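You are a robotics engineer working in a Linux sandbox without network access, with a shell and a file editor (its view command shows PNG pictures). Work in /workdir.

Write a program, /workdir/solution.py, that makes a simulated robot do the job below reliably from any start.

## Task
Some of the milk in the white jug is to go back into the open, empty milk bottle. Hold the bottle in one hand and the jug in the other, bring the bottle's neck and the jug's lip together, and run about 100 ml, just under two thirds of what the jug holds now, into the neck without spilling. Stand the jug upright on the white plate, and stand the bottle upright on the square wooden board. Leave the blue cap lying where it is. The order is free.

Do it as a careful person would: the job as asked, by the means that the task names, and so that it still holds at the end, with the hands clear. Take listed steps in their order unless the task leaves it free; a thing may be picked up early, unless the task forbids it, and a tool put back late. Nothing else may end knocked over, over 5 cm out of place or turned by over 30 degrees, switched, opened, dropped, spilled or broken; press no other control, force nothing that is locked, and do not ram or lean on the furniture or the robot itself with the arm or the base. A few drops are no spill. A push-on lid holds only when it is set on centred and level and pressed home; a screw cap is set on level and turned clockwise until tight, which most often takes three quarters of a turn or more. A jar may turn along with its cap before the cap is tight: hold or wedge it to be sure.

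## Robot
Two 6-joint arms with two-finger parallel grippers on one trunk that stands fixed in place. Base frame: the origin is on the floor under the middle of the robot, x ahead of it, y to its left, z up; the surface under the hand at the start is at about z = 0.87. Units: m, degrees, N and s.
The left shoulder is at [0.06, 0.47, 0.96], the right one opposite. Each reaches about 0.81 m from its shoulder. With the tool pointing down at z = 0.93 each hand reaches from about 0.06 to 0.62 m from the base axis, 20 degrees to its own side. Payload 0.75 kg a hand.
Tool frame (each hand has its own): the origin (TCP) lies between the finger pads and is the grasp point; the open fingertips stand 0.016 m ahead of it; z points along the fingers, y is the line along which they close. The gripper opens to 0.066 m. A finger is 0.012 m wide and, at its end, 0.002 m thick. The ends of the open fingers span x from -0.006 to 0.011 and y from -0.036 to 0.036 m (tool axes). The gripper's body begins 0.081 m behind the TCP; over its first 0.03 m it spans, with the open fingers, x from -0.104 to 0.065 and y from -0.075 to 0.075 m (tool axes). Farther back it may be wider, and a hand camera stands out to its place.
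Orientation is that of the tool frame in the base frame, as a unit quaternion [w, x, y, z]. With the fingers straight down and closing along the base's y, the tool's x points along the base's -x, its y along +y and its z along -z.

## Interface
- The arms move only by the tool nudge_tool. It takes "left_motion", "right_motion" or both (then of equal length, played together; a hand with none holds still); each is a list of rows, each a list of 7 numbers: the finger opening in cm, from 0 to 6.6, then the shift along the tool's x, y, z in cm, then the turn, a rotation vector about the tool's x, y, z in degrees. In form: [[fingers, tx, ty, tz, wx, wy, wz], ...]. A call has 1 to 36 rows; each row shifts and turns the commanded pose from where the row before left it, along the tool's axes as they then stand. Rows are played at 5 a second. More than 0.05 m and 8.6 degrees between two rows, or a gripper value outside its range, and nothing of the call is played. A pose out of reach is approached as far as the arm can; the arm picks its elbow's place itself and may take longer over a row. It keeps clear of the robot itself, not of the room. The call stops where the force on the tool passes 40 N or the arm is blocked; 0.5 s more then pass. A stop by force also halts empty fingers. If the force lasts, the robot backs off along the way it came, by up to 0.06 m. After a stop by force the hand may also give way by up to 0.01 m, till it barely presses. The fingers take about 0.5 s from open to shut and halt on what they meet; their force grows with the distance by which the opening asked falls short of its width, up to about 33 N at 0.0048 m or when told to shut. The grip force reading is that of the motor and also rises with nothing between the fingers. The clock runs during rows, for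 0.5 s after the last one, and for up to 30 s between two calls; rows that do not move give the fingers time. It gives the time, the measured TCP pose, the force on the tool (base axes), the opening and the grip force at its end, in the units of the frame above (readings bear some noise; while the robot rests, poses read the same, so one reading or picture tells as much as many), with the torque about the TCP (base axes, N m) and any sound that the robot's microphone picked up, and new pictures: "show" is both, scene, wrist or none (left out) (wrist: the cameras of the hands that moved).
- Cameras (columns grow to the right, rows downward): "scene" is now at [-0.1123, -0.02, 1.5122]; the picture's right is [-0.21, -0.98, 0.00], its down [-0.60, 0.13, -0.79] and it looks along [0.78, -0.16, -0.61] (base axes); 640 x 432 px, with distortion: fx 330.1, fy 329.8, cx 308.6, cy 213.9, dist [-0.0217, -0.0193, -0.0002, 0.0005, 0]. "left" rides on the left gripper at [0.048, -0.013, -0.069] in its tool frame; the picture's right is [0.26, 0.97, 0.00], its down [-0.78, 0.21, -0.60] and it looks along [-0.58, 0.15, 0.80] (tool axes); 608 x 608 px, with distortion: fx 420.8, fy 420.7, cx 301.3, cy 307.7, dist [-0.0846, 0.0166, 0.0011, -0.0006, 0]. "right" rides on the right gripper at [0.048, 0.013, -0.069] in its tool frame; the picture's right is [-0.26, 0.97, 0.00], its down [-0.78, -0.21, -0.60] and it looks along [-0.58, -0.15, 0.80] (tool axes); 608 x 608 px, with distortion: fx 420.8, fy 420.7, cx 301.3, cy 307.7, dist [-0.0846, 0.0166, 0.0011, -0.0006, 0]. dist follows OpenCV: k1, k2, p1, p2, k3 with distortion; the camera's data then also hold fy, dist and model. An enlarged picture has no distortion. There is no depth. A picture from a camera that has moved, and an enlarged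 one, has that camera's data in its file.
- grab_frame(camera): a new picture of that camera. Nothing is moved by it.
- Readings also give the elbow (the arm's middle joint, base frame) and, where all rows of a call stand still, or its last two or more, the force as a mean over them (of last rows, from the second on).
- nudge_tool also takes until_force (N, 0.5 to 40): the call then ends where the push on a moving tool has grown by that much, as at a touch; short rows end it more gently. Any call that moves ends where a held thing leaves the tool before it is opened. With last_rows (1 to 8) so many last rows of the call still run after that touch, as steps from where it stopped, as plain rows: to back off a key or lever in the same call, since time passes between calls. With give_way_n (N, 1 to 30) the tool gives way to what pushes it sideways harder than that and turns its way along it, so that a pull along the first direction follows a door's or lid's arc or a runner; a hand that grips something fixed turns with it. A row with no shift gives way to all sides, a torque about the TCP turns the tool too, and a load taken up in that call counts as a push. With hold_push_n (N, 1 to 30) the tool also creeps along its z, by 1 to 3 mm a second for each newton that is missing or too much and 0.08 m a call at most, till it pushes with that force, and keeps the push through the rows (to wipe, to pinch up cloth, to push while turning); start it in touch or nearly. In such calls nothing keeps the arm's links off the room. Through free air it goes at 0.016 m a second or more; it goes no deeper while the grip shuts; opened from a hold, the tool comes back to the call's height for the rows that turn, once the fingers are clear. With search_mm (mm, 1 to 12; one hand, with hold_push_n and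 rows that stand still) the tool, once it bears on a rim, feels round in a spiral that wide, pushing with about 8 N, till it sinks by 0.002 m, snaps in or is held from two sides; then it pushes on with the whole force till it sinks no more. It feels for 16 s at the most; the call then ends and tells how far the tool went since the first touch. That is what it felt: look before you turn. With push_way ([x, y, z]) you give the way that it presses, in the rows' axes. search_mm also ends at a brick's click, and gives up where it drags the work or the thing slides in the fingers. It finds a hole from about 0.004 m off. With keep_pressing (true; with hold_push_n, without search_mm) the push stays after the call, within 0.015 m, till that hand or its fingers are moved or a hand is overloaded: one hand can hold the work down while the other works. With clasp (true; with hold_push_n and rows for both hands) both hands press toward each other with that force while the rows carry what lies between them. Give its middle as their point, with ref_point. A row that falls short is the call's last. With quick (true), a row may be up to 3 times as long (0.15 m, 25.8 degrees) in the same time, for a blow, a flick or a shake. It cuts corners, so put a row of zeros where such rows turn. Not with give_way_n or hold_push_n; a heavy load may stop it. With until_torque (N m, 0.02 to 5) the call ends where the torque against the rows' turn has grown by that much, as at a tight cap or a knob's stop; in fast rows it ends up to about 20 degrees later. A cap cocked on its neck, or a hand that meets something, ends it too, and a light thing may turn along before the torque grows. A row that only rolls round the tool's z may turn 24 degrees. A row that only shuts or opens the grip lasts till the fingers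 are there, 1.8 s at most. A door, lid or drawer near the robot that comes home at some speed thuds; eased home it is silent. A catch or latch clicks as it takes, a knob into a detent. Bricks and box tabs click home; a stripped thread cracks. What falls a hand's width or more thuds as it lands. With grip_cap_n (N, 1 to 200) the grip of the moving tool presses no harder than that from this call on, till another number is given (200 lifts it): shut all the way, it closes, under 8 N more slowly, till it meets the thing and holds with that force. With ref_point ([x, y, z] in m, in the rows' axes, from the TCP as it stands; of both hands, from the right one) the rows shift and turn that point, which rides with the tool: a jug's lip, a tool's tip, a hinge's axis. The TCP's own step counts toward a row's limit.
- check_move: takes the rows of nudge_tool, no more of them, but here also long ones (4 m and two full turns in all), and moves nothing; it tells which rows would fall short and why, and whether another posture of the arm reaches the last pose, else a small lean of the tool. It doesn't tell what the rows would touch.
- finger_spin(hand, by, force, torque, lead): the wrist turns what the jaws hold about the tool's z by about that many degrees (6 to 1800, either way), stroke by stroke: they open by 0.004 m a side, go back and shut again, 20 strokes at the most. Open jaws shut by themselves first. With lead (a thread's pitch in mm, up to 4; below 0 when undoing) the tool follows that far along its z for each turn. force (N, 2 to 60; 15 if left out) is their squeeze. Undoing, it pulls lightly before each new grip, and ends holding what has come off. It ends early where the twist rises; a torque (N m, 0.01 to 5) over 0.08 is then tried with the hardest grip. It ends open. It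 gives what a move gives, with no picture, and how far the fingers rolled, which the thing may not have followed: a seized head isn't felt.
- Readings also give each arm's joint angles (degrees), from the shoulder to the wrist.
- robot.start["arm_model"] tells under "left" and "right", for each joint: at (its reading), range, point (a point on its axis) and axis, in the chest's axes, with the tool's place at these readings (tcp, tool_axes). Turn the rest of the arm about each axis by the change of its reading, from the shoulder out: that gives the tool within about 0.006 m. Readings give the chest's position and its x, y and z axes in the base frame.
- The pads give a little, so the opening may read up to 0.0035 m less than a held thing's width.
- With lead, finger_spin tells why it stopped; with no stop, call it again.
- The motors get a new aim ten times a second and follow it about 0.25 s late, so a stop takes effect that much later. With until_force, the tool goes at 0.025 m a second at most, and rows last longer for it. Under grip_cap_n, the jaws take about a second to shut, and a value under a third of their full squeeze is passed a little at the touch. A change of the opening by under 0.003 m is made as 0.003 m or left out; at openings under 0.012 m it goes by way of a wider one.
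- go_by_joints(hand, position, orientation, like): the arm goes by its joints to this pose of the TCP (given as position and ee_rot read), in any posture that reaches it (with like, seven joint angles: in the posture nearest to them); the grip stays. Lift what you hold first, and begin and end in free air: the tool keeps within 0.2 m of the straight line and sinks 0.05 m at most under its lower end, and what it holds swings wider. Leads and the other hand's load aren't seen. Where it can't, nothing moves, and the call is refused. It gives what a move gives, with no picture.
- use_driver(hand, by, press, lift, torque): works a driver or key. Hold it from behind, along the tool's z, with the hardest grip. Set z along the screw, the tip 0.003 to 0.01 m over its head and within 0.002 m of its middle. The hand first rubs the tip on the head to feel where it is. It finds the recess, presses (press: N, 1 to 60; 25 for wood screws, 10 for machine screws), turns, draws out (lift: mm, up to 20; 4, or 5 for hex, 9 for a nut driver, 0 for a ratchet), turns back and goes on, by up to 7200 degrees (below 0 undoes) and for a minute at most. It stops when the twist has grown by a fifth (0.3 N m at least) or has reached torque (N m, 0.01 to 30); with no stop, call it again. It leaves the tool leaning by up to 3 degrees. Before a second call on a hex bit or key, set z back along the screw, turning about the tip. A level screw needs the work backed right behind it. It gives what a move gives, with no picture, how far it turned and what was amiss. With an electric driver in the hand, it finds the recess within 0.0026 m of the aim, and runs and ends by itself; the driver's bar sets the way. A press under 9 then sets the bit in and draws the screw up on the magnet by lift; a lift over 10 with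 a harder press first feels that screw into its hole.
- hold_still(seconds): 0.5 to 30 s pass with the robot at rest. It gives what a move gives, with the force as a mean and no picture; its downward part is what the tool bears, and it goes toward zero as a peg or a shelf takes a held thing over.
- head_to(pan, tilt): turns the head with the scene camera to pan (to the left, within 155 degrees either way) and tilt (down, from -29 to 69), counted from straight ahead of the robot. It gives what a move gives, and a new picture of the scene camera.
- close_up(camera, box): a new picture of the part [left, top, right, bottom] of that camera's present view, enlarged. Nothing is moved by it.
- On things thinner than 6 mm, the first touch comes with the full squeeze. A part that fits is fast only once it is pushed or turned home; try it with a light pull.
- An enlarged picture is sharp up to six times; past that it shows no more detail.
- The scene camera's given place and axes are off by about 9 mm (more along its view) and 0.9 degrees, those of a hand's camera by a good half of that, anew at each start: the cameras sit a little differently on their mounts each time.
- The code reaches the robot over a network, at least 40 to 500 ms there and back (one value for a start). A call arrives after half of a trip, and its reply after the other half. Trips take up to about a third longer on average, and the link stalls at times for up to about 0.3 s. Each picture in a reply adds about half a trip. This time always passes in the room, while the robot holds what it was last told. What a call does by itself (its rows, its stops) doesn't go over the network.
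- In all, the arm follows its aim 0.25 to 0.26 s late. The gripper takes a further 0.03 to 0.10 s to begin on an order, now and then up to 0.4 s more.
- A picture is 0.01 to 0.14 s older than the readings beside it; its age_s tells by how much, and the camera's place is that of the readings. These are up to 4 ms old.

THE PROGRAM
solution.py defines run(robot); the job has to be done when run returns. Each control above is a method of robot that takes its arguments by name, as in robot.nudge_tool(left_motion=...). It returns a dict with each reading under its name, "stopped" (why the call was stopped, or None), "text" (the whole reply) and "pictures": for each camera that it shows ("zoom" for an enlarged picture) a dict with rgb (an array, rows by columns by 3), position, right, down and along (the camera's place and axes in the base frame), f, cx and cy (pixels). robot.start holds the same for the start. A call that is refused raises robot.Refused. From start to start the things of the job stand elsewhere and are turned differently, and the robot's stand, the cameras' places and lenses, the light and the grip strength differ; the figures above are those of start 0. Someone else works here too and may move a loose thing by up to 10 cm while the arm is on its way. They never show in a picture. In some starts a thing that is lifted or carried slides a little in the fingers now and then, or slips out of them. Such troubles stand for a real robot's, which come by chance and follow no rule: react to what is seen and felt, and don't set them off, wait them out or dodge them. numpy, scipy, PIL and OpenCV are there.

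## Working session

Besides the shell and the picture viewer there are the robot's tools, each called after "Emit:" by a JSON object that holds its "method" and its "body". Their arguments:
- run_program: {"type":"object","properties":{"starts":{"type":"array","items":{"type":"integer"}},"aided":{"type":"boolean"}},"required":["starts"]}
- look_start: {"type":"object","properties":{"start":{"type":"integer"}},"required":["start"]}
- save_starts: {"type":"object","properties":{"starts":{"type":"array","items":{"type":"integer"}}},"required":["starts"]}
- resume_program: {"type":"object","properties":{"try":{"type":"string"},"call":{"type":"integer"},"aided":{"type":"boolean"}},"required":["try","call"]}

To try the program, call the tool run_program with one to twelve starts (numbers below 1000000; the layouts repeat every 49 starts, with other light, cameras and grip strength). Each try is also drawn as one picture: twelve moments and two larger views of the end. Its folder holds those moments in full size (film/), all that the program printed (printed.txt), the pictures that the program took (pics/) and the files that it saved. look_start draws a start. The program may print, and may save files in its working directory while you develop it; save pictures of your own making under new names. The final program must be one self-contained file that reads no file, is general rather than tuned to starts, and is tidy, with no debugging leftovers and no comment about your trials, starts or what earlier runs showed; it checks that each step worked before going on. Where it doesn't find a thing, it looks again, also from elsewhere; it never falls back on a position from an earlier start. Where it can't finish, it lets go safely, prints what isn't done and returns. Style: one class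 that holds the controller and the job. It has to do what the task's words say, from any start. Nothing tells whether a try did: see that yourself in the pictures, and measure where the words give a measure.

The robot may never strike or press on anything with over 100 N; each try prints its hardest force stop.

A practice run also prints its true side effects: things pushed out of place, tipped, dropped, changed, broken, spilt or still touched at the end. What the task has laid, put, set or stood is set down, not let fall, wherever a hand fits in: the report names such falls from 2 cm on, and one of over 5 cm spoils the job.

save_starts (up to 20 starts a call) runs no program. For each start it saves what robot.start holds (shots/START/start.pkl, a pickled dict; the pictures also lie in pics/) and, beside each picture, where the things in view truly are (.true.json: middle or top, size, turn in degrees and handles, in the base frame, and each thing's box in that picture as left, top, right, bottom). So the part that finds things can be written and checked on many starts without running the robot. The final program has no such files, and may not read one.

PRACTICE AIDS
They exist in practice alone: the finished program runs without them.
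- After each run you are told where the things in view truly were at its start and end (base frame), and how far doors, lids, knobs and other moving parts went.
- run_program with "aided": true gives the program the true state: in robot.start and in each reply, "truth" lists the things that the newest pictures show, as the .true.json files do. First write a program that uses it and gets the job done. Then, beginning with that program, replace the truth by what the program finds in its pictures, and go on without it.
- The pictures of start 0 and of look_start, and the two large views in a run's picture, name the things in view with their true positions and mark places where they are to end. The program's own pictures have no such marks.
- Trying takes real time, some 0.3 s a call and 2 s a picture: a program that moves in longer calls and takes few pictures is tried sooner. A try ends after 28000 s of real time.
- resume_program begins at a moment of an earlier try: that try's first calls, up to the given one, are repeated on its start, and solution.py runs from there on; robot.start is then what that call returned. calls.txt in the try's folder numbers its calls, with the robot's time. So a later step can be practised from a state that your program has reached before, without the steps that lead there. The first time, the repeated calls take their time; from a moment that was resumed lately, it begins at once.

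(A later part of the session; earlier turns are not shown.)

View /workdir/dev/v.png

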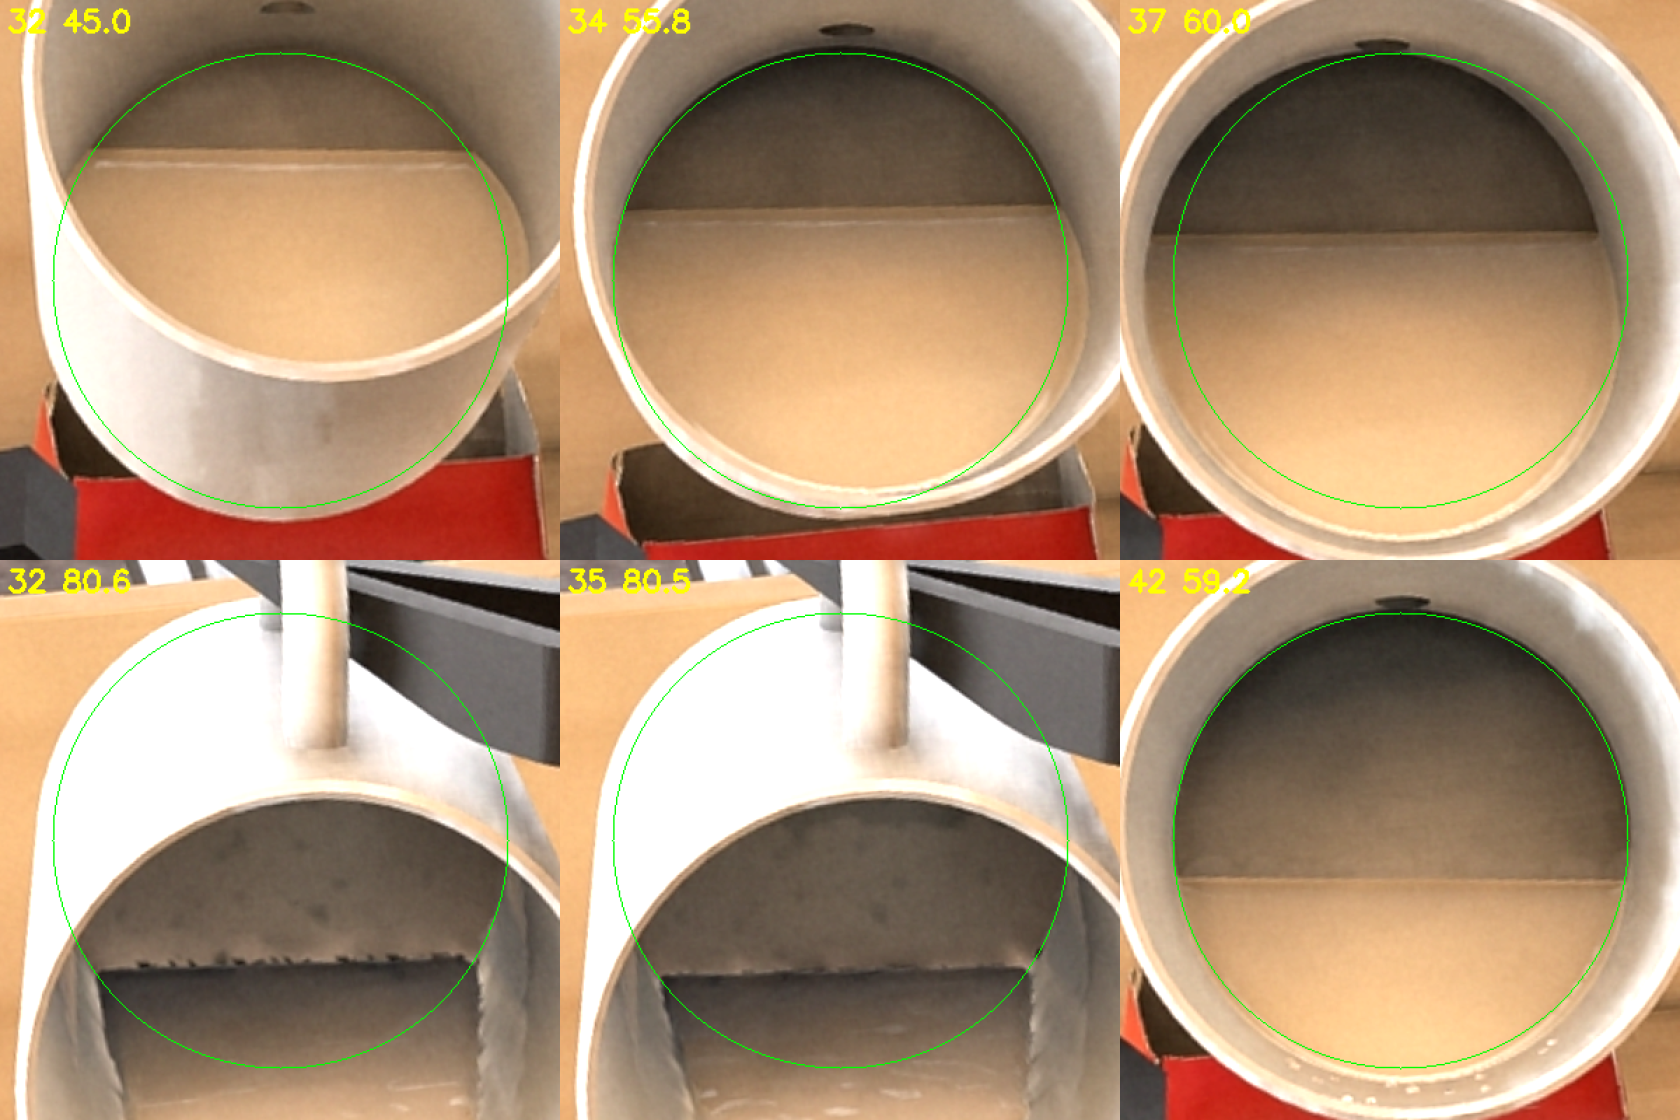

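```bash
cd /workdir; ls; cat core.py
```

```text
__pycache__
core.py
dev
lib.py
pics
runs
shots
solution.py
start0
vis.py
import cv2
import numpy as np
from scipy.ndimage import gaussian_filter1d

UP = np.array([0.0, 0.0, 1.0])
HANDS = ("left", "right")
JOINTS = [0, 1, 3, 4, 5, 6]            # the readings hold one joint that never turns
DEAD_BAND = np.array([0.15, 0.95, 0.3, 0.15, 0.3, 0.2])   # degrees by which friction holds each joint back

TABLE = 0.87
JUG_RADIUS, JUG_HEIGHT = 0.05, 0.13
JUG_HANDLE = np.array([(0.048, -0.0241), (0.068, -0.0229), (0.076, -0.0271), (0.08, -0.0351),
                       (0.08, -0.0824), (0.077, -0.0899), (0.071, -0.0952), (0.048, -0.1036)])
BAR_RADIUS = 0.0054
NECK_RADIUS, BOTTLE_HEIGHT = 0.018, 0.24


def unit(v):
    v = np.asarray(v, float)
    return v / np.maximum(np.linalg.norm(v, axis=-1, keepdims=True), 1e-12)


def matrix(rotvec):
    return cv2.Rodrigues(np.asarray(rotvec, float))[0]


def rotvec(R):
    return cv2.Rodrigues(R)[0].ravel()


def turn(axis, degrees):
    return matrix(unit(axis) * np.radians(degrees))


def heading(yaw):
    return np.array([np.cos(np.radians(yaw)), np.sin(np.radians(yaw)), 0.0])


def yaw_of(v):
    return np.degrees(np.arctan2(v[1], v[0]))


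def wrap(degrees):
    return (degrees + 180) % 360 - 180


def tilt_of(R):
    return np.degrees(np.arccos(np.clip(R[2, 2], -1, 1)))


def leaning(axis):
    """The shortest turn that takes the vertical to this axis."""
    return turn(np.cross(UP, axis), np.degrees(np.arccos(np.clip(axis[2], -1, 1))))


def tool(yaw, pitch, roll=0):
    """Fingers toward yaw and pitched down; the camera is beneath them at roll 0, on top at 180."""
    z = heading(yaw) * np.cos(np.radians(pitch)) - UP * np.sin(np.radians(pitch))
    y = heading(yaw + 90)
    return np.column_stack([np.cross(y, z), y, z]) @ turn(UP, roll)


def arc(radius, z, angles):
    """Points and tangents of a level circle."""
    c, s = np.cos(angles), np.sin(angles)
    return np.c_[radius * c, radius * s, z + 0 * c], np.c_[-s, c, 0 * c]


def line(a, b, count):
    a, b = np.asarray(a, float), np.asarray(b, float)
    return np.linspace(a, b, count), np.tile(unit(b - a), (count, 1))


def joined(parts):
    return np.vstack([p for p, _ in parts]), np.vstack([t for _, t in parts])


class Core:
    def __init__(self, robot, start=None):
        start = start or robot.start
        self.robot, self.state = robot, start
        self.arm = {hand: self.read_arm_model(start, hand) for hand in HANDS}
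        self.opening = {hand: 6.6 for hand in HANDS}
        self.scene = self.view(start["pictures"]["scene"])
        self.mount = {hand: self.calibrate_camera(hand, start["pictures"][hand]) for hand in HANDS}

    # ---------------------------------------------------------------- kinematics

    def read_arm_model(self, start, hand):
        model = start["arm_model"][hand]
        origin, axes = np.array(start["chest position"]), np.array(start["chest axes"])
        return dict(at=np.array(model["at"])[JOINTS], range=np.array(model["range"])[JOINTS],
                    axis=unit(np.array(model["axis"])[JOINTS] @ axes),
                    point=origin + np.array(model["point"])[JOINTS] @ axes,
                    tcp=origin + np.array(model["tcp"]) @ axes,
                    axes=matrix(rotvec(np.array(model["tool_axes"]).dot(axes).T @ tool(0, 90).T)) @ tool(0, 90),
                    aim=self.joints(hand), sag=np.zeros(6), band=DEAD_BAND.copy(), way=np.zeros(6))

    def joints(self, hand):
        return np.array(self.state[hand + "_joint angles"])[JOINTS]

    def pose(self, hand):
        w, *v = unit(self.state[hand + "_ee_rot"])
        return np.array(self.state[hand + "_position"]), matrix(2 * np.arctan2(np.linalg.norm(v), w) * unit(v))

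    def forward(self, hand, q):
        """The tool's place and axes at these joint angles, and the Jacobian there."""
        arm, R, t, axes, points = self.arm[hand], np.eye(3), np.zeros(3), [], []
        for axis, point, angle in zip(arm["axis"], arm["point"], np.radians(q - arm["at"])):
            axes.append(R @ axis)
            points.append(R @ point + t)
            Q = matrix(axis * angle)
            R, t = R @ Q, t + R @ (point - Q @ point)
        p, axes = R @ arm["tcp"] + t, np.array(axes)
        return p, R @ arm["axes"], np.vstack([np.cross(axes, p - np.array(points)).T, axes.T])

    def inverse(self, hand, p, R, q):
        """Joint angles near q for this pose, and how far (m) they fall short of it."""
        low, high = self.arm[hand]["range"].T + [[4], [-4]]
        low[2] = 20                                         # the elbow stays bent
        weight = np.array([1, 1, 1, 0.2, 0.2, 0.2])
        q = np.array(q, float)
        for _ in range(40):
            at, axes, J = self.forward(hand, q)
            error, J = weight * np.r_[p - at, rotvec(R @ axes.T)], weight[:, None] * J
            if np.linalg.norm(error) < 1e-4:
                break
            step = np.degrees(np.linalg.solve(J.T @ J + 1e-4 * np.eye(6), J.T @ error))
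            q = np.clip(q + step * min(1, 20 / np.abs(step).max()), low, high)
        return q, np.linalg.norm(error)

    # -------------------------------------------------------------------- motion

    def call(self, control, **arguments):
        reply = getattr(self.robot, control)(**arguments)
        if "left_position" in reply:
            self.state = reply
        return reply

    def play(self, hand, aims, **options):
        """Command these joint angles one after the other; tells why the arm stopped, if it did."""
        arm, rows = self.arm[hand], []
        p, R, _ = self.forward(hand, arm["aim"])
        for aim in aims:
            p1, R1, _ = self.forward(hand, aim)
            step = np.r_[100 * R.T @ (p1 - p), np.degrees(rotvec(R.T @ R1))]
            parts = int(max(np.linalg.norm(step[:3]) / 4.8, np.linalg.norm(step[3:]) / 8.4)) + 1
            for k in range(parts):
                shift = matrix(np.radians(step[3:]) * k / parts).T @ step[:3]
                rows.append([self.opening[hand], *map(float, np.r_[shift, step[3:]] / parts)])
            p, R = p1, R1
        arm["aim"] = aims[-1]
        for first in range(0, len(rows), 36):
            reply = self.call("nudge_tool", **{hand + "_motion": rows[first:first + 36]}, **options)
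            if reply["stopped"]:
                arm.update(aim=self.joints(hand), way=np.zeros(6))
                return reply["stopped"]
        return None

    def follow(self, hand, path, learn=True):
        """Drive through joint angles, leading each joint by what its friction and its load take away."""
        arm, start = self.arm[hand], self.exact_joints(hand)
        anchor, way, aims = start, np.zeros(6), []
        for q in path:
            moves = np.abs(q - anchor) > 0.07
            way, anchor = np.where(moves, np.sign(q - anchor), way), np.where(moves, q, anchor)
            aims.append(q + arm["sag"] + arm["band"] * way)
        stopped = self.play(hand, aims)
        if learn and not stopped:
            error = np.clip(path[-1] - self.exact_joints(hand), -1, 1) * np.abs(way) * [0.7, 1, 0.7, 0.5, 0.5, 0.5]
            share = 0.5 * ((way * arm["way"] < 0) & (np.abs(path[-1] - start).max() < 6))
            arm["band"] = np.clip(arm["band"] + share * error * way, 0.3 * DEAD_BAND, 2 * DEAD_BAND)
            arm["sag"] = np.clip(arm["sag"] + (1 - share) * error, -3, 3)
            arm["way"] = np.where(way != 0, way, arm["way"])
        return stopped

    def exact_joints(self, hand):
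        """The joint readings, refined by the finer reading of the tool's place."""
        q = self.joints(hand)
        p, _, J = self.forward(hand, q)
        J = J[:3]
        return q + np.degrees(J.T @ np.linalg.solve(J @ J.T + 1e-3 * np.eye(3), self.pose(hand)[0] - p))

    def straight(self, hand, q, p, R, step=0.03, angle=7, about=(0, 0, 0)):
        """Joint angles that take the tool's point `about` along a line to the pose; None if out of reach."""
        p0, R0, _ = self.forward(hand, q)
        spin, a, b = rotvec(R0.T @ R), p0 + R0 @ about, p + R @ about
        count = int(max(np.linalg.norm(p - p0) / step, np.degrees(np.linalg.norm(spin)) / angle)) + 1
        path = []
        for t in np.arange(1, count + 1) / count:
            Q = R0 @ matrix(spin * t)
            q, short = self.inverse(hand, a + (b - a) * t - Q @ about, Q, q)
            if short > 0.004:
                return None
            path.append(q)
        return path

    def go(self, hand, p, R, within=None, **pace):
        """Move in a straight line, and correct what is left over `within`."""
        for _ in range(4):
            path = self.straight(hand, self.exact_joints(hand), p, R, **pace)
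            if path is None:
                raise RuntimeError("the %s hand cannot reach %s" % (hand, np.round(p, 2)))
            stopped = self.follow(hand, path)
            if stopped:
                raise RuntimeError("the %s hand was stopped: %s" % (hand, stopped))
            if within is None or np.linalg.norm(self.pose(hand)[0] - p) < within:
                return

    def swing(self, hand, goal):
        """Move by the joints, through free air."""
        q = self.exact_joints(hand)
        count = int(np.abs((goal - q) * [2.5, 2.5, 2, 1, 1, 1]).max() / 7) + 1
        stopped = self.follow(hand, list(np.linspace(q, goal, count + 1)[1:]))
        if stopped:
            raise RuntimeError("the %s hand was stopped: %s" % (hand, stopped))

    def grip(self, hand, opening, rows=4, **options):
        """Set the fingers (cm) with the joints' springs relaxed, so that the arm does not creep."""
        self.opening[hand] = opening
        return self.play(hand, [self.exact_joints(hand) + self.arm[hand]["sag"]] * rows, **options)

    # ------------------------------------------------------------------- cameras

    @staticmethod
    def view(picture):
        axes = np.column_stack([picture["right"], picture["down"], picture["along"]])
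        u, _, vt = np.linalg.svd(axes)
        return dict(picture, eye=np.array(picture["position"], float), axes=u @ vt,
                    log=np.log(picture["rgb"].astype(np.float32) + 6))

    def hand_view(self, hand, picture):
        """A hand camera's picture with its calibrated place, and with the fingers masked."""
        (p, R), (eye, axes) = self.pose(hand), self.mount[hand]
        view = dict(self.view(picture), eye=p + R @ eye, axes=R @ axes)
        view["hidden"] = np.zeros(view["log"].shape[:2], np.uint8)
        half = self.state[hand + "_width"] / 2
        for side in (-1, 1):
            corners = np.array([(0.009, half + 0.003, 0.016), (0.009, half, 0.016), (-0.002, half, 0.016),
                                (0.015, half + 0.015, -0.015), (-0.012, half + 0.003, -0.015)]) * [1, side, 1]
            uv = self.project(view, p + corners @ R.T)
            uv[3:] += 9 * (uv[3:] - uv[[0, 2]])
            cv2.fillConvexPoly(view["hidden"], cv2.convexHull(np.clip(uv, -9000, 9000).astype(np.int32)), 1)
        view["hidden"] = cv2.dilate(view["hidden"], np.ones((9, 9), np.uint8))
        return view

    def look(self, hand):
        return self.hand_view(hand, self.call("grab_frame", camera=hand)["pictures"][hand])

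    def zoom(self, camera, view, point, half):
        """An enlarged picture that reaches `half` metres to either side of a point."""
        rows, columns = view["log"].shape[:2]
        size = np.array([columns, rows])
        reach = np.minimum(half * view["f"] / np.linalg.norm(point - view["eye"]) * size / columns, size / 2)
        middle = np.clip(self.project(view, point), reach, size - reach)
        box = [int(round(x)) for x in (*(middle - reach), *(middle + reach))]
        picture = self.call("close_up", camera=camera, box=box)["pictures"]["zoom"]
        return dict(self.view(picture), eye=view["eye"], axes=view["axes"])

    @staticmethod
    def project(view, points):
        d = (np.asarray(points) - view["eye"]) @ view["axes"]
        x, y = (d[..., k] / np.maximum(d[..., 2], 1e-3) for k in (0, 1))
        if view.get("dist") is not None:
            k1, k2, p1, p2 = view["dist"][:4]
            r2 = np.minimum(x * x + y * y, 1.8)
            s = 1 + k1 * r2 + k2 * r2 ** 2
            x, y = x * s + 2 * p1 * x * y + p2 * (r2 + 2 * x * x), y * s + p1 * (r2 + 2 * y * y) + 2 * p2 * x * y
        return np.stack([view["cx"] + view["f"] * x, view["cy"] + view.get("fy", view["f"]) * y], -1)

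    @staticmethod
    def sample(image, pixels):
        flat = pixels.astype(np.float32).reshape(len(pixels), -1, 2)
        values = cv2.remap(image, flat[..., 0], flat[..., 1], cv2.INTER_LINEAR, borderMode=cv2.BORDER_REPLICATE)
        return values.reshape(pixels.shape[:-1] + image.shape[2:])

    def calibrate_camera(self, hand, picture):
        """Where the camera truly sits on the hand, from where it sees the open fingertips."""
        (p, R), view = self.pose(hand), self.view(picture)
        view.update(eye=R.T @ (view["eye"] - p), axes=R.T @ view["axes"])
        half, edges = self.state[hand + "_width"] / 2, []
        for side in (-1, 1):
            for a, b, count in (((0.0129, half + 0.0105, -0.005), (0.0089, half + 0.0031, 0.0135), 14),
                                ((0.0072, half, 0.015), (0.0004, half, 0.015), 10),
                                ((-0.0015, half + 0.0001, 0.0135), (-0.0117, half + 0.0029, -0.015), 14)):
                ends = np.array([a, b]) * [1, side, 1]
                edges.append(line(*ends[::side], count))
        P, T = joined(edges)
        outward = 0.0015 * unit(np.cross(P - view["eye"], T))
        bright = cv2.GaussianBlur(view["log"].max(2), (0, 0), 2)
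        bright = np.minimum(bright, np.percentile(bright, 70) - 0.4)
        rng, best, spread = np.random.default_rng(0), np.zeros(3), np.eye(3) * 0.005 ** 2
        for _ in range(8):
            shifts = np.vstack([best, rng.multivariate_normal(best, spread, 4000)])
            out, inside = (self.sample(bright, self.project(view, P + k * outward - shifts[:, None])) for k in (1, -1))
            merit = np.tanh((out - inside) / 0.4).mean(1) - 0.002 * ((shifts / 0.004) ** 2).sum(1)
            elite = shifts[np.argsort(-merit)[:40]]
            best, spread = elite[0], np.cov(elite.T) + 0.1 * spread
        view["eye"] = view["eye"] + best
        at, axes, _ = self.fit(view, lambda eye: (P, T), np.zeros(3), np.eye(3), 0.004, 0.3, pivot=view["eye"], reach=15)
        return axes.T @ (view["eye"] - at), axes.T @ view["axes"]

    # ------------------------------------------------------------ outline fitting

    def edge_table(self, view, P, T, reach, blur):
        """The edge strength across each point of an outline, within `reach` pixels."""
        uv = self.project(view, P)
        along = unit(self.project(view, P + 1e-4 * T) - uv)
        across = np.c_[along[:, 1], -along[:, 0]]
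        offsets = np.arange(-reach, reach + 1e-6, blur / 2)
        grid = uv[:, None] + offsets[:, None] * across[:, None]
        shades = np.mean([self.sample(view["log"], grid + k * along[:, None]) for k in range(-3, 4)], 0)
        strength = 2 * np.linalg.norm(gaussian_filter1d(shades, 2, axis=1, order=1, mode="nearest"), axis=2)
        size = np.array(view["log"].shape[1::-1])
        seen = ((grid > 2) & (grid < size - 3)).all(2)
        if "hidden" in view:
            seen &= self.sample(view["hidden"], grid) == 0
        return uv, across, offsets, strength * seen, seen[:, len(offsets) // 2]

    def align(self, view, model, count, reach, rng, x):
        """Move `count` parameters, each of unit spread, till model(x, x_seen) lies on the picture's edges."""
        score = 0.0
        while True:
            x0, blur = x, max(1.0, reach / 12)
            P, T = model(x0, x0)
            uv, across, offsets, strength, seen = self.edge_table(view, P, T, reach, blur)
            if seen.sum() < 20:
                return x, 0.0
            J = 1e3 * np.column_stack([((self.project(view, model(x0 + 1e-3 * e, x0)[0]) - uv) * across).sum(1)
                                       for e in np.eye(count)])
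            merit, rows, step = strength / (strength + 0.03), np.arange(len(P)), np.zeros(count)
            merit[:, [0, -1]] = 0
            if reach > 3:
                spread = np.linalg.inv(np.eye(count) + J[seen].T @ J[seen] / seen.sum() / (reach / 3) ** 2)
                for _ in range(7):
                    steps = step + rng.standard_normal((1200, count)) @ np.linalg.cholesky(spread).T
                    steps[0] = step
                    cells = np.clip(np.rint((steps @ J.T + reach) * 2 / blur), 0, len(offsets) - 1).astype(int)
                    total = merit[rows, cells].sum(1) - 0.5 * ((steps + x0) ** 2).sum(1)
                    elite = steps[np.argsort(-total)[:30]]
                    step, spread = elite[:6].mean(0), np.cov(elite.T) + 0.1 * spread
            before, middle, after = strength[:, :-2], strength[:, 1:-1], strength[:, 2:]
            peaks = offsets[1:-1] + blur / 4 * (before - after) / np.minimum(before - 2 * middle + after, -1e-9)
            worth = ((middle >= before) & (middle > after)) * merit[:, 1:-1] ** 2
            for _ in range(6):
                weights = worth / (1 + ((peaks - (J @ step)[:, None]) / blur) ** 2) ** 2
                nearest = weights.argmax(1)
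                w = weights[rows, nearest]
                pull = J.T @ (w * np.where(w > 0, peaks[rows, nearest], 0)) / blur ** 2
                step = np.linalg.solve(J.T @ (J * w[:, None]) / blur ** 2 + np.eye(count), pull - x0)
            x = x0 + step
            if reach <= 3:
                return x, w[seen].mean()
            reach = 3 if reach < 9 else reach / 2.5

    def fit(self, view, outline, p, R, shift, lean, spin=0.0, pivot=None, reach=40, tries=1, good=1.0):
        """The pose near (p, R) at which a thing's outline lies on the picture's edges, and how well (0 to 1).

        shift (m), lean (degrees, about the pivot) and spin (about its own axis) say how far off (p, R) may be.
        """
        pivot = p if pivot is None else pivot
        spread = np.r_[np.ones(3) * shift, np.radians([lean, lean, lean, spin])]
        shapes = {}

        def place(x):
            Q = matrix((x * spread)[3:6])
            return pivot + Q @ (p - pivot) + (x * spread)[:3], Q @ R @ matrix(UP * x[6] * spread[6])

        def model(x, x_seen):
            if x_seen.tobytes() not in shapes:
                at, axes = place(x_seen)
                shapes[x_seen.tobytes()] = outline(axes.T @ (view["eye"] - at))
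            (P, T), (at, axes) = shapes[x_seen.tobytes()], place(x)
            return at + P @ axes.T, T @ axes.T

        rng, best = np.random.default_rng(0), (-np.inf, None, 0.0)
        for attempt in range(tries):
            x, score = self.align(view, model, 7, reach, rng, rng.standard_normal(7) * (0.7 if attempt else 0))
            best = max(best, (score - 0.002 * x @ x, x, score), key=lambda entry: entry[0])
            if best[0] > good:
                break
        return (*place(best[1]), best[2])

    @staticmethod
    def jug_outline(eye):
        """The jug's edges as seen from `eye`; the origin is the middle of the rim, x points to the handle."""
        toward, distance = np.arctan2(eye[1], eye[0]), np.hypot(eye[0], eye[1])
        angles, parts = np.linspace(0, 2 * np.pi, 72, endpoint=False), []
        outward = distance * np.cos(angles - toward) - JUG_RADIUS
        outer, inner = 1.5 * eye[2] + 1.2 * outward > 0, 1.5 * eye[2] - 1.2 * outward > 0
        clear = (outward > 0) | (eye[2] > 0.004)
        parts.append(arc(JUG_RADIUS, -0.0012, angles[(outer | (outward > 0)) & clear]))
        parts.append(arc(JUG_RADIUS - 0.0015, 0, angles[(outer | inner) & clear]))
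        parts.append(arc(JUG_RADIUS - 0.003, -0.0012, angles[inner & (eye[2] > 0.004)]))
        if distance > 1.1 * JUG_RADIUS:
            half = np.arccos(JUG_RADIUS / distance)
            parts.append(arc(0.0471, -0.129, toward + np.linspace(0.3 - half, half - 0.3, 30)))
            for side in (-half, half):
                out = heading(np.degrees(toward + side))
                parts.append(line(0.0499 * out - 0.007 * UP, 0.0484 * out - 0.117 * UP, 25))
        corners = np.insert(JUG_HANDLE, 1, 0, axis=1)
        lengths = np.r_[0, np.cumsum(np.linalg.norm(np.diff(corners, axis=0), axis=1))]
        stations = np.linspace(0.008, lengths[-1] - 0.008, 24)
        behind, middle, ahead = (np.column_stack([np.interp(stations + d, lengths, c) for c in corners.T])
                                 for d in (-0.004, 0, 0.004))
        along = unit(ahead - behind)
        for side in (-1, 1):
            edge = middle + side * BAR_RADIUS * unit(np.cross(along, eye - middle))
            sight = edge + np.linspace(0, 0.2, 40)[:, None, None] * unit(eye - edge)
            covered = (np.hypot(sight[..., 0], sight[..., 1]) < JUG_RADIUS) & (np.abs(sight[..., 2] + 0.065) < 0.065)
            seen = ~covered.any(0) & (np.abs((along * unit(eye - middle)).sum(1)) < 0.85)
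            parts.append((edge[seen], along[seen]))
        return joined(parts)

    @staticmethod
    def neck_outline(eye):
        """The bottle's mouth, which is the origin, and the sides of the neck below it."""
        toward, half = yaw_of(eye), np.degrees(np.arccos(min(NECK_RADIUS / np.hypot(eye[0], eye[1]), 1)))
        sides = [NECK_RADIUS * heading(toward + side) for side in (-half, half)]
        return joined([arc(NECK_RADIUS, 0, np.linspace(0, 2 * np.pi, 64, endpoint=False))]
                      + [line(s - 0.002 * UP, s - 0.012 * UP, 6) for s in sides])
```

```bash
cd /workdir; cat dev/exp.py; cat dev/dbg.py; cat dev/util.py; cat solution.py
```

```text
from dbg import *
class X(Debug,Core):
    def tr(s,n='plastic water jug'): t=s.truth[n]; return t['centre'],t['yaw'],t['tilt']
    def held(s,h): p,R=s.pose(h); a,B=s.hold[h]; return p+R@a,R@B
    def note(s,h,p,R): a,B=s.pose(h); s.hold[h]=B.T@(p-a),B.T@R
    def carry(s,h,p,R,**k): a,B=s.hold[h]; G=R@B.T; s.go(h,p-G@a,G,**k)
    def prepare(s):
        s.hold={}; jp,Rj=jugpose(s.truth['plastic water jug']); n=np.r_[s.truth['milk bottle']['centre'][:2],1.11]
        js,Rs,sc=s.fit(s.zoom('scene',s.scene,jp-0.06*UP,0.135),s.jug_outline,jp,Rj,0.012,1,2,reach=80,tries=4,good=0.5); print('scene jug',js-jp,tilt_of(Rs),sc)
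        s.level=leaning(Rs[:,2]).T
        ns,_,sc=s.fit(s.zoom('scene',s.scene,n,0.1),s.neck_outline,n+js-jp,np.eye(3),0.005,0.7,reach=60,tries=4,good=0.5); print('scene neck',ns-n,sc)
        az=yaw_of(jp-[0.06,-0.47,0]); s.go('right',jp+UP*0.075-heading(az)*0.035,tool(az,90)); v=s.look('right'); s.zoom('right',v,jp-UP*0.04,0.08)
        G=tool(90,22); g=np.array([0.080,0,-0.050])
        s.go('right',jp+Rj@(g-G[:,2]*0.14+[-0.05,0,0.045]),Rj@G)
        jp,Rj,sc=s.fit(s.look('right'),s.jug_outline,jp,Rj,0.007,3,2,pivot=s.pose('right')[0],reach=80,tries=6,good=0.5); print('far',sc)
        s.go('right',jp+Rj@(g-G[:,2]*0.06+[-0.012,0,0]),Rj@G)
        jp,Rj,sc=s.fit(s.look('right'),s.jug_outline,jp,Rj,0.005,2,1,pivot=s.pose('right')[0],reach=60,tries=8,good=0.45); print('near',sc)
        s.opening['right']=3.0; s.go('right',jp+Rj@(g-G[:,0]*0.003-G[:,2]*0.035),Rj@G,step=0.01,within=0.003)
        s.go('right',jp+Rj@(g-G[:,0]*0.003+G[:,2]*0.002),Rj@G,step=0.012,within=0.002)
        s.grip('right',0,5)
        jp,Rj,sc=s.fit(s.look('right'),s.jug_outline,jp,Rj,0.004,1.5,2,pivot=s.pose('right')[0],reach=60,tries=8,good=0.45); s.note('right',jp,Rj); print('held',sc,s.hold['right'][0],s.tr())
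        p=s.pose('right')[0]; Q=leaning(Rj[:,2]).T; s.note('right',p+Q@(jp-p),Q@Rj)
        az=yaw_of(n-[0.06,0.47,0]); R=tool(az+20,15,180); Rn=np.eye(3)
        q,e=s.inverse('left',n-R[:,2]*0.16,R,[-az,0,110,-60,30,-110]); s.swing('left',q)
        for d in (0.07,0.035):
            s.go('left',n-UP*0.008-Rn@R[:,2]*d,Rn@R,within=0.004)
            n,Rn,sc=s.fit(s.look('left'),s.neck_outline,n,Rn,0.008 if d>0.05 else 0.003,3 if d>0.05 else 1.5,pivot=s.pose('left')[0],reach=90 if d>0.05 else 40,tries=5,good=0.55); Rn=leaning(Rn[:,2]); print('neck',sc,Rn[:,2])
        R=Rn@R; s.go('left',n-Rn[:,2]*0.008-R[:,0]*0.003-R[:,2]*0.006,R,step=0.012,within=0.002)
        s.skew=s.pose('left')[1].T@Rn.T@s.pose('left')[1]      # true axes = read axes @ skew
        s.grip('left',0,6,grip_cap_n=15)
        n,Rn1,sc=s.fit(s.look('left'),s.neck_outline,n,Rn,0.003,1.5,reach=40,tries=3,good=0.55); print('held',sc,Rn1[:,2],s.tr('milk bottle'))
        p,R=s.pose('left'); e,A=s.mount['left']; s.mount['left']=s.skew@e,s.skew@A; Q=R@s.skew@R.T; n=p+Q@(n-p); s.note('left',n,np.eye(3)); s.off=n-ns
        s.carry('left',n+UP*0.03,np.eye(3),step=0.01)
        jp,Rj=s.held('right'); s.carry('right',jp+UP*0.03,Rj,step=0.01); s.m=172; s.carry('right',np.array([0.48,-0.28,1.14]),turn(UP,s.m+180),step=0.02,angle=5); s.sfit(0.012,3)
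        N=np.array([0.39,-0.10,1.14]); s.carry('left',N,turn(UP,yaw_of(N-[0.06,0.47,0])-az),within=0.004); s.grip('left',0,1)
        n,Rn,sc=s.fit(s.look('left'),s.neck_outline,*s.held('left'),0.002,2,reach=30,tries=3,good=0.55); s.note('left',n,Rn); print('there',sc,n,Rn[:,2],s.tr('milk bottle'))
        s.put(-0.06,0.06,30,side=0.08,step=0.02,angle=3); s.put(-0.04,0.045,45,step=0.015,angle=2); s.sfit(0.008,3)
        s.put(-0.02,0.03,55,step=0.008,angle=1.5); s.sfit(0.004,1); s.lfit(0.005,1.5,80,8)
        s.put(0,0.027,60,step=0.005,angle=1); s.sfit(0.004,1,False); s.lfit(0.002,1,40,4)
        s.dumpstate('/workdir/dev/state.pkl'); print('calls',len(s.log)-1,s.arm['left']['band'],s.arm['right']['band'],s.arm['right']['sag'])
    def put(s,ahead,above,t,side=0,**k):
        n=s.held('left')[0]; R=turn(heading(s.m+90),t)@turn(UP,s.m+180); L=np.array([-0.0485,0,0]); a,B=s.hold['right']
        s.carry('right',n+heading(s.m)*ahead+heading(s.m+90)*side+UP*above-R@L,R,about=a+B@L,**k)
    def sfit(s,shift,lean,use=True):
        p,R=s.held('right'); v=s.zoom('scene',s.scene,p-s.off-0.02*R[:,2],0.15)
        p1,R1,sc=s.fit(v,s.jug_outline,p-s.off,s.level.T@R,shift,lean,2,reach=80 if shift>0.005 else 30,tries=5,good=0.5); R1=s.level@R1
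        if use: s.note('right',p1+s.off,R1)
        print('  scene %.2f tilt %.1f'%(sc,tilt_of(R1)),p1+s.off-p,s.tr()); return tilt_of(R1)
    def lfit(s,shift,lean,reach,tries):
        p,R=s.held('right'); p1,R1,sc=s.fit(s.look('left'),s.jug_outline,p,R,shift,lean,pivot=p-0.0485*R[:,0],reach=reach,tries=tries,good=0.5)
        s.note('right',p1,R1); d=p1+unit(R1[:,2]*R1[2,2]-UP)*0.0485-s.held('left')[0]
        print('%d t%.1f left %.2f tilt %.1f'%(len(s.log)-1,s.state['time'],sc,tilt_of(R1)),'lip',np.round(1000*turn(UP,-s.m)@d,1),'moved',np.round(1000*(p1-p),1),s.tr()[1:],s.tr('milk bottle')[0][2])
def resumed(robot,f='/workdir/dev/state.pkl'):
    x=X.__new__(X); x.__dict__.update(pickle.load(open(f,'rb'))); x.robot=robot; x.log=[robot.start]; x.fits=[]
    x.call('hold_still',seconds=0.5); return x
def trial(x,ahead,h0,step,end=80,pace=0.5,start=68,wait=0):
    H=lambda t:h0+(0.0183+ahead)/np.tan(np.radians(t))+0.0015
    for t in (63,65.5,start): x.put(ahead,H(t)+(0.002 if t<start else 0),t,step=0.004,angle=0.7); x.lfit(0.002,1,40,3)
    for t in np.arange(start+step,end+0.01,step):
        x.put(ahead,H(t),t,angle=pace)
        if wait: x.call('hold_still',seconds=wait)
        x.lfit(0.001,0.4,20,1)
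    x.sfit(0.004,1,False); x.call('hold_still',seconds=3); x.lfit(0.001,0.4,20,1); x.sfit(0.004,1,False)
    x.put(ahead,H(end-4)+0.001,end-4,angle=2); x.call('hold_still',seconds=1); x.lfit(0.001,0.4,20,1)
    x.put(0,0.027,60,step=0.005,angle=2); x.call('hold_still',seconds=2); x.lfit(0.002,1,40,3); x.sfit(0.004,1,False)
from util import *
class Debug:
    "mixin: logs every reply, draws every fit"
    def __init__(s,robot,*a):
        s.log=[robot.start]; s.truth={}; s.n=0; s.see(robot.start); s.tag=''; s.quiet=True; s.fits=[]
        super().__init__(robot,*a); s.quiet=False
    def see(s,r):
        for t in r.get('truth',[]) or []: s.truth[t['name']]=t
    def call(s,c,**k):
        r=super().call(c,**k); s.log.append(r); s.see(r)
        for l in r.get('text','').split('\n'):
            if 'out of reach' in l or 'sound' in l: print('   !',len(s.log)-1,l[:150])
        if r.get('stopped'): print('   ! STOP',len(s.log)-1,r['stopped'])
        return r
    def fit(s,v,o,p,R,*a,**k):
        out=super().fit(v,o,p,R,*a,**k)
        if not s.quiet:
            name=getattr(o,'__name__','x').replace('_outline','').strip('<>'); P=out[0]+o(out[1].T@(v['eye']-out[0]))[0]@out[1].T
            s.fits.append((len(s.log)-1,name,{k:x for k,x in v.items() if k!='log'},P,p,R,a,k,out))
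        return out
    def save(s):
        pickle.dump(s.log,open('log.pkl','wb')); pickle.dump([(n,name,{k:x for k,x in v.items() if k not in('rgb','hidden')},*r) for n,name,v,*r in s.fits],open('fits.pkl','wb'))
        for i,(n,name,v,P,*_,out) in enumerate(s.fits):
            im=draw(v,P); cv2.putText(im,'%d %s %.2f'%(n,name,out[2]),(5,22),0,0.7,(255,255,0),2); cv2.imwrite('f%03d_%03d_%s.jpg'%(i,n,name),im[...,::-1])
    def dumpstate(s,f): pickle.dump({k:v for k,v in s.__dict__.items() if k not in('robot','log','fits','state')},open(f,'wb'))
import sys; sys.path.insert(0,'/workdir'); sys.path.insert(0,'/workdir/dev')
import pickle, json, time, glob, numpy as np, cv2
from PIL import Image
from core import *
np.set_printoptions(precision=4,suppress=True,linewidth=200)
def draw(v,P,img=None,col=(0,255,0)):
    img=v['rgb'].copy() if img is None else img
    if 'hidden' in v and img is not None: img[cv2.morphologyEx(v['hidden'],cv2.MORPH_GRADIENT,np.ones((2,2)))>0]=(0,0,255)
    for u in Core.project(v,P).reshape(-1,2):
        if np.abs(u).max()<5000: cv2.circle(img,tuple(int(round(a*8)) for a in u),7,col,-1,cv2.LINE_AA,3)
    return img
def over(v,o,p,R,**k): return draw(v,p+o(R.T@(v['eye']-p))[0]@R.T,**k)
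def sheet(ims,cols,sc=1,out='/workdir/dev/v.png'):
    ims=[cv2.resize(i,None,fx=sc,fy=sc,interpolation=cv2.INTER_AREA) for i in ims]; h=max(i.shape[0] for i in ims); w=max(i.shape[1] for i in ims)
    M=np.zeros((h*((len(ims)+cols-1)//cols),w*cols,3),np.uint8)
    for k,i in enumerate(ims): M[k//cols*h:k//cols*h+i.shape[0],k%cols*w:k%cols*w+i.shape[1]]=i
    Image.fromarray(M).save(out)
def truth(s): return {t['name']:t for t in json.load(open(f'/workdir/shots/{s%49}/pics/000_scene.true.json'))['things']}
def jugpose(J): R=turn(UP,J['yaw'])@turn([0,1,0],-J['tilt']); return np.array(J['centre'])+R@[-0.0184,0,0.065],R
import sys; sys.path.insert(0,'/workdir/dev')
from exp import *
def run(robot):
    x=resumed(robot)
    try: trial(x,0.004,0.005,1.0)
    finally: x.save()
```

```bash
cd /workdir; cat dev/t5.py; echo ------; cat dev/t4.py; echo -----; cat dev/pv.py; echo ----; cat dev/mont.py; ls runs; ls runs/017*; nproc; free -g
```

```text
from exp import *
S=pickle.load(open('dev/state.pkl','rb')); c=Core.__new__(Core); ims=[]
def unproject(v,p,R,z,n=400,half=0.055):
    g=np.linspace(half,-half,n); X,Y=np.meshgrid(g,g,indexing='ij'); P=p+np.stack([X,Y,z+0*X],-1)@R.T
    return c.sample(v['rgb'],c.project(v,P))
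for run in ('016_start32','017_start32'):
    log=pickle.load(open(f'runs/{run}/log.pkl','rb')); F=pickle.load(open(f'runs/{run}/fits.pkl','rb'))
    for n,name,v,P,p,R,a,k,out in F:
        if 'zoom' in log[n]['pictures'] and n>31:
            v=dict(v,rgb=log[n]['pictures']['zoom']['rgb']); v['log']=np.log(v['rgb']+6.0).astype(np.float32); jp,Rj,_=out
            im=unproject(v,jp,Rj,-0.126); im=np.clip(im*1.8,0,255).astype(np.uint8); cv2.circle(im,(200,200),int(0.045/0.055*200),(0,255,0),1)
            cv2.putText(im,'%d %.1f'%(n,tilt_of(S['level']@Rj)),(5,22),0,0.7,(255,255,0),2); ims.append(im)
sheet(ims,3,1.4)
------
from exp import *
S=pickle.load(open('dev/state.pkl','rb')); c=Core.__new__(Core); ims=[]
for run in ('016_start32','017_start32'):
    log=pickle.load(open(f'runs/{run}/log.pkl','rb')); F=pickle.load(open(f'runs/{run}/fits.pkl','rb')); last=None
    for n,name,v,P,p,R,a,k,out in F:
        if 'zoom' in log[n]['pictures'] and n>33:
            v=dict(v,rgb=log[n]['pictures']['zoom']['rgb']); v['log']=np.log(v['rgb']+6.0).astype(np.float32)
            c.state=[r for r in log[:n] if 'left_position' in r][-1]; pl,Rl=c.pose('left'); nl=pl+Rl@S['hold']['left'][0]
            u=unit(nl-v['eye'])
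            ns,Rn,sc=c.fit(v,c.neck_outline,nl-S['off'],np.eye(3),0.002,0.5,reach=20,tries=6)
            jp,Rj,_=out; up=S['level'].T@UP; lip=jp+unit(Rj[:,2]*(Rj[:,2]@up)-up)*0.0485
            print(run,n,'neck',1000*(ns+S['off']-nl),'%.2f'%sc,'lip-neck scene',np.round(1000*turn(UP,-172)@S['level']@(lip-ns),1),'using left neck',np.round(1000*turn(UP,-172)@S['level']@(lip-nl+S['off']),1))
            im=over(v,c.neck_outline,ns,Rn); im=draw(v,np.array([lip,ns]),im,(255,0,0)); x,y=c.project(v,ns).astype(int); im=np.pad(im,((0,100),(0,0),(0,0))); ims.append(cv2.resize(im[y-90:y+40,x-80:x+80],None,fx=3,fy=3))
sheet(ims,3)
-----
from util import *
d=sys.argv[1] if len(sys.argv)>1 else sorted(glob.glob('/workdir/runs/*'))[-1]
log=pickle.load(open(d+'/log.pkl','rb')); ims=[]
for k,r in enumerate(log):
    if k and 'left' in r.get('pictures',{}):
        im=r['pictures']['left']['rgb'][70:400,130:480].copy(); cv2.putText(im,str(k),(5,22),0,0.7,(255,255,0),2); ims.append(im)
n=int(sys.argv[2]) if len(sys.argv)>2 else 15
ims=[ims[i] for i in np.unique(np.linspace(min(3,len(ims)-1),len(ims)-1,n).round().astype(int))]
sheet(ims,5,0.9)
----
import sys
from PIL import Image, ImageDraw
# usage: mont.py out cols scale files...
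out,cols,sc=sys.argv[1],int(sys.argv[2]),float(sys.argv[3]); fs=sys.argv[4:]
ims=[Image.open(f).convert('RGB') for f in fs]
ims=[i.resize((int(i.width*sc),int(i.height*sc)),Image.LANCZOS) for i in ims]
w=max(i.width for i in ims);h=max(i.height for i in ims)
M=Image.new('RGB',(w*cols,h*((len(ims)+cols-1)//cols)))
for k,(i,f) in enumerate(zip(ims,fs)):
    ImageDraw.Draw(i).text((3,3),f.split('/')[-1],fill='yellow')
    M.paste(i,((k%cols)*w,(k//cols)*h))
M.save(out)
004_start0
005_start0
006_start20
007_start20
008_start20
009_start1
009_start10
009_start2
009_start21
009_start29
009_start30
009_start36
009_start8
010_start32
011_start32
012_start32
013_start32
014_start32
015_start32
016_start32
017_start32
calls.txt
f000_003_jug.jpg
f001_005_jug.jpg
f002_007_jug.jpg
f003_009_jug.jpg
f004_011_jug.jpg
f005_013_jug.jpg
f006_015_jug.jpg
f007_017_jug.jpg
f008_019_jug.jpg
f009_021_jug.jpg
f010_023_jug.jpg
f011_025_jug.jpg
f012_027_jug.jpg
f013_029_jug.jpg
f014_031_jug.jpg
f015_032_jug.jpg
f016_034_jug.jpg
f017_035_jug.jpg
f018_038_jug.jpg
f019_041_jug.jpg
f020_042_jug.jpg
film
film.png
fits.pkl
log.pkl
pics
printed.txt
solution.py
2
               total        used        free      shared  buff/cache   available
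Mem:               3           0           3           0           0           3
Swap:              0           0           0
```

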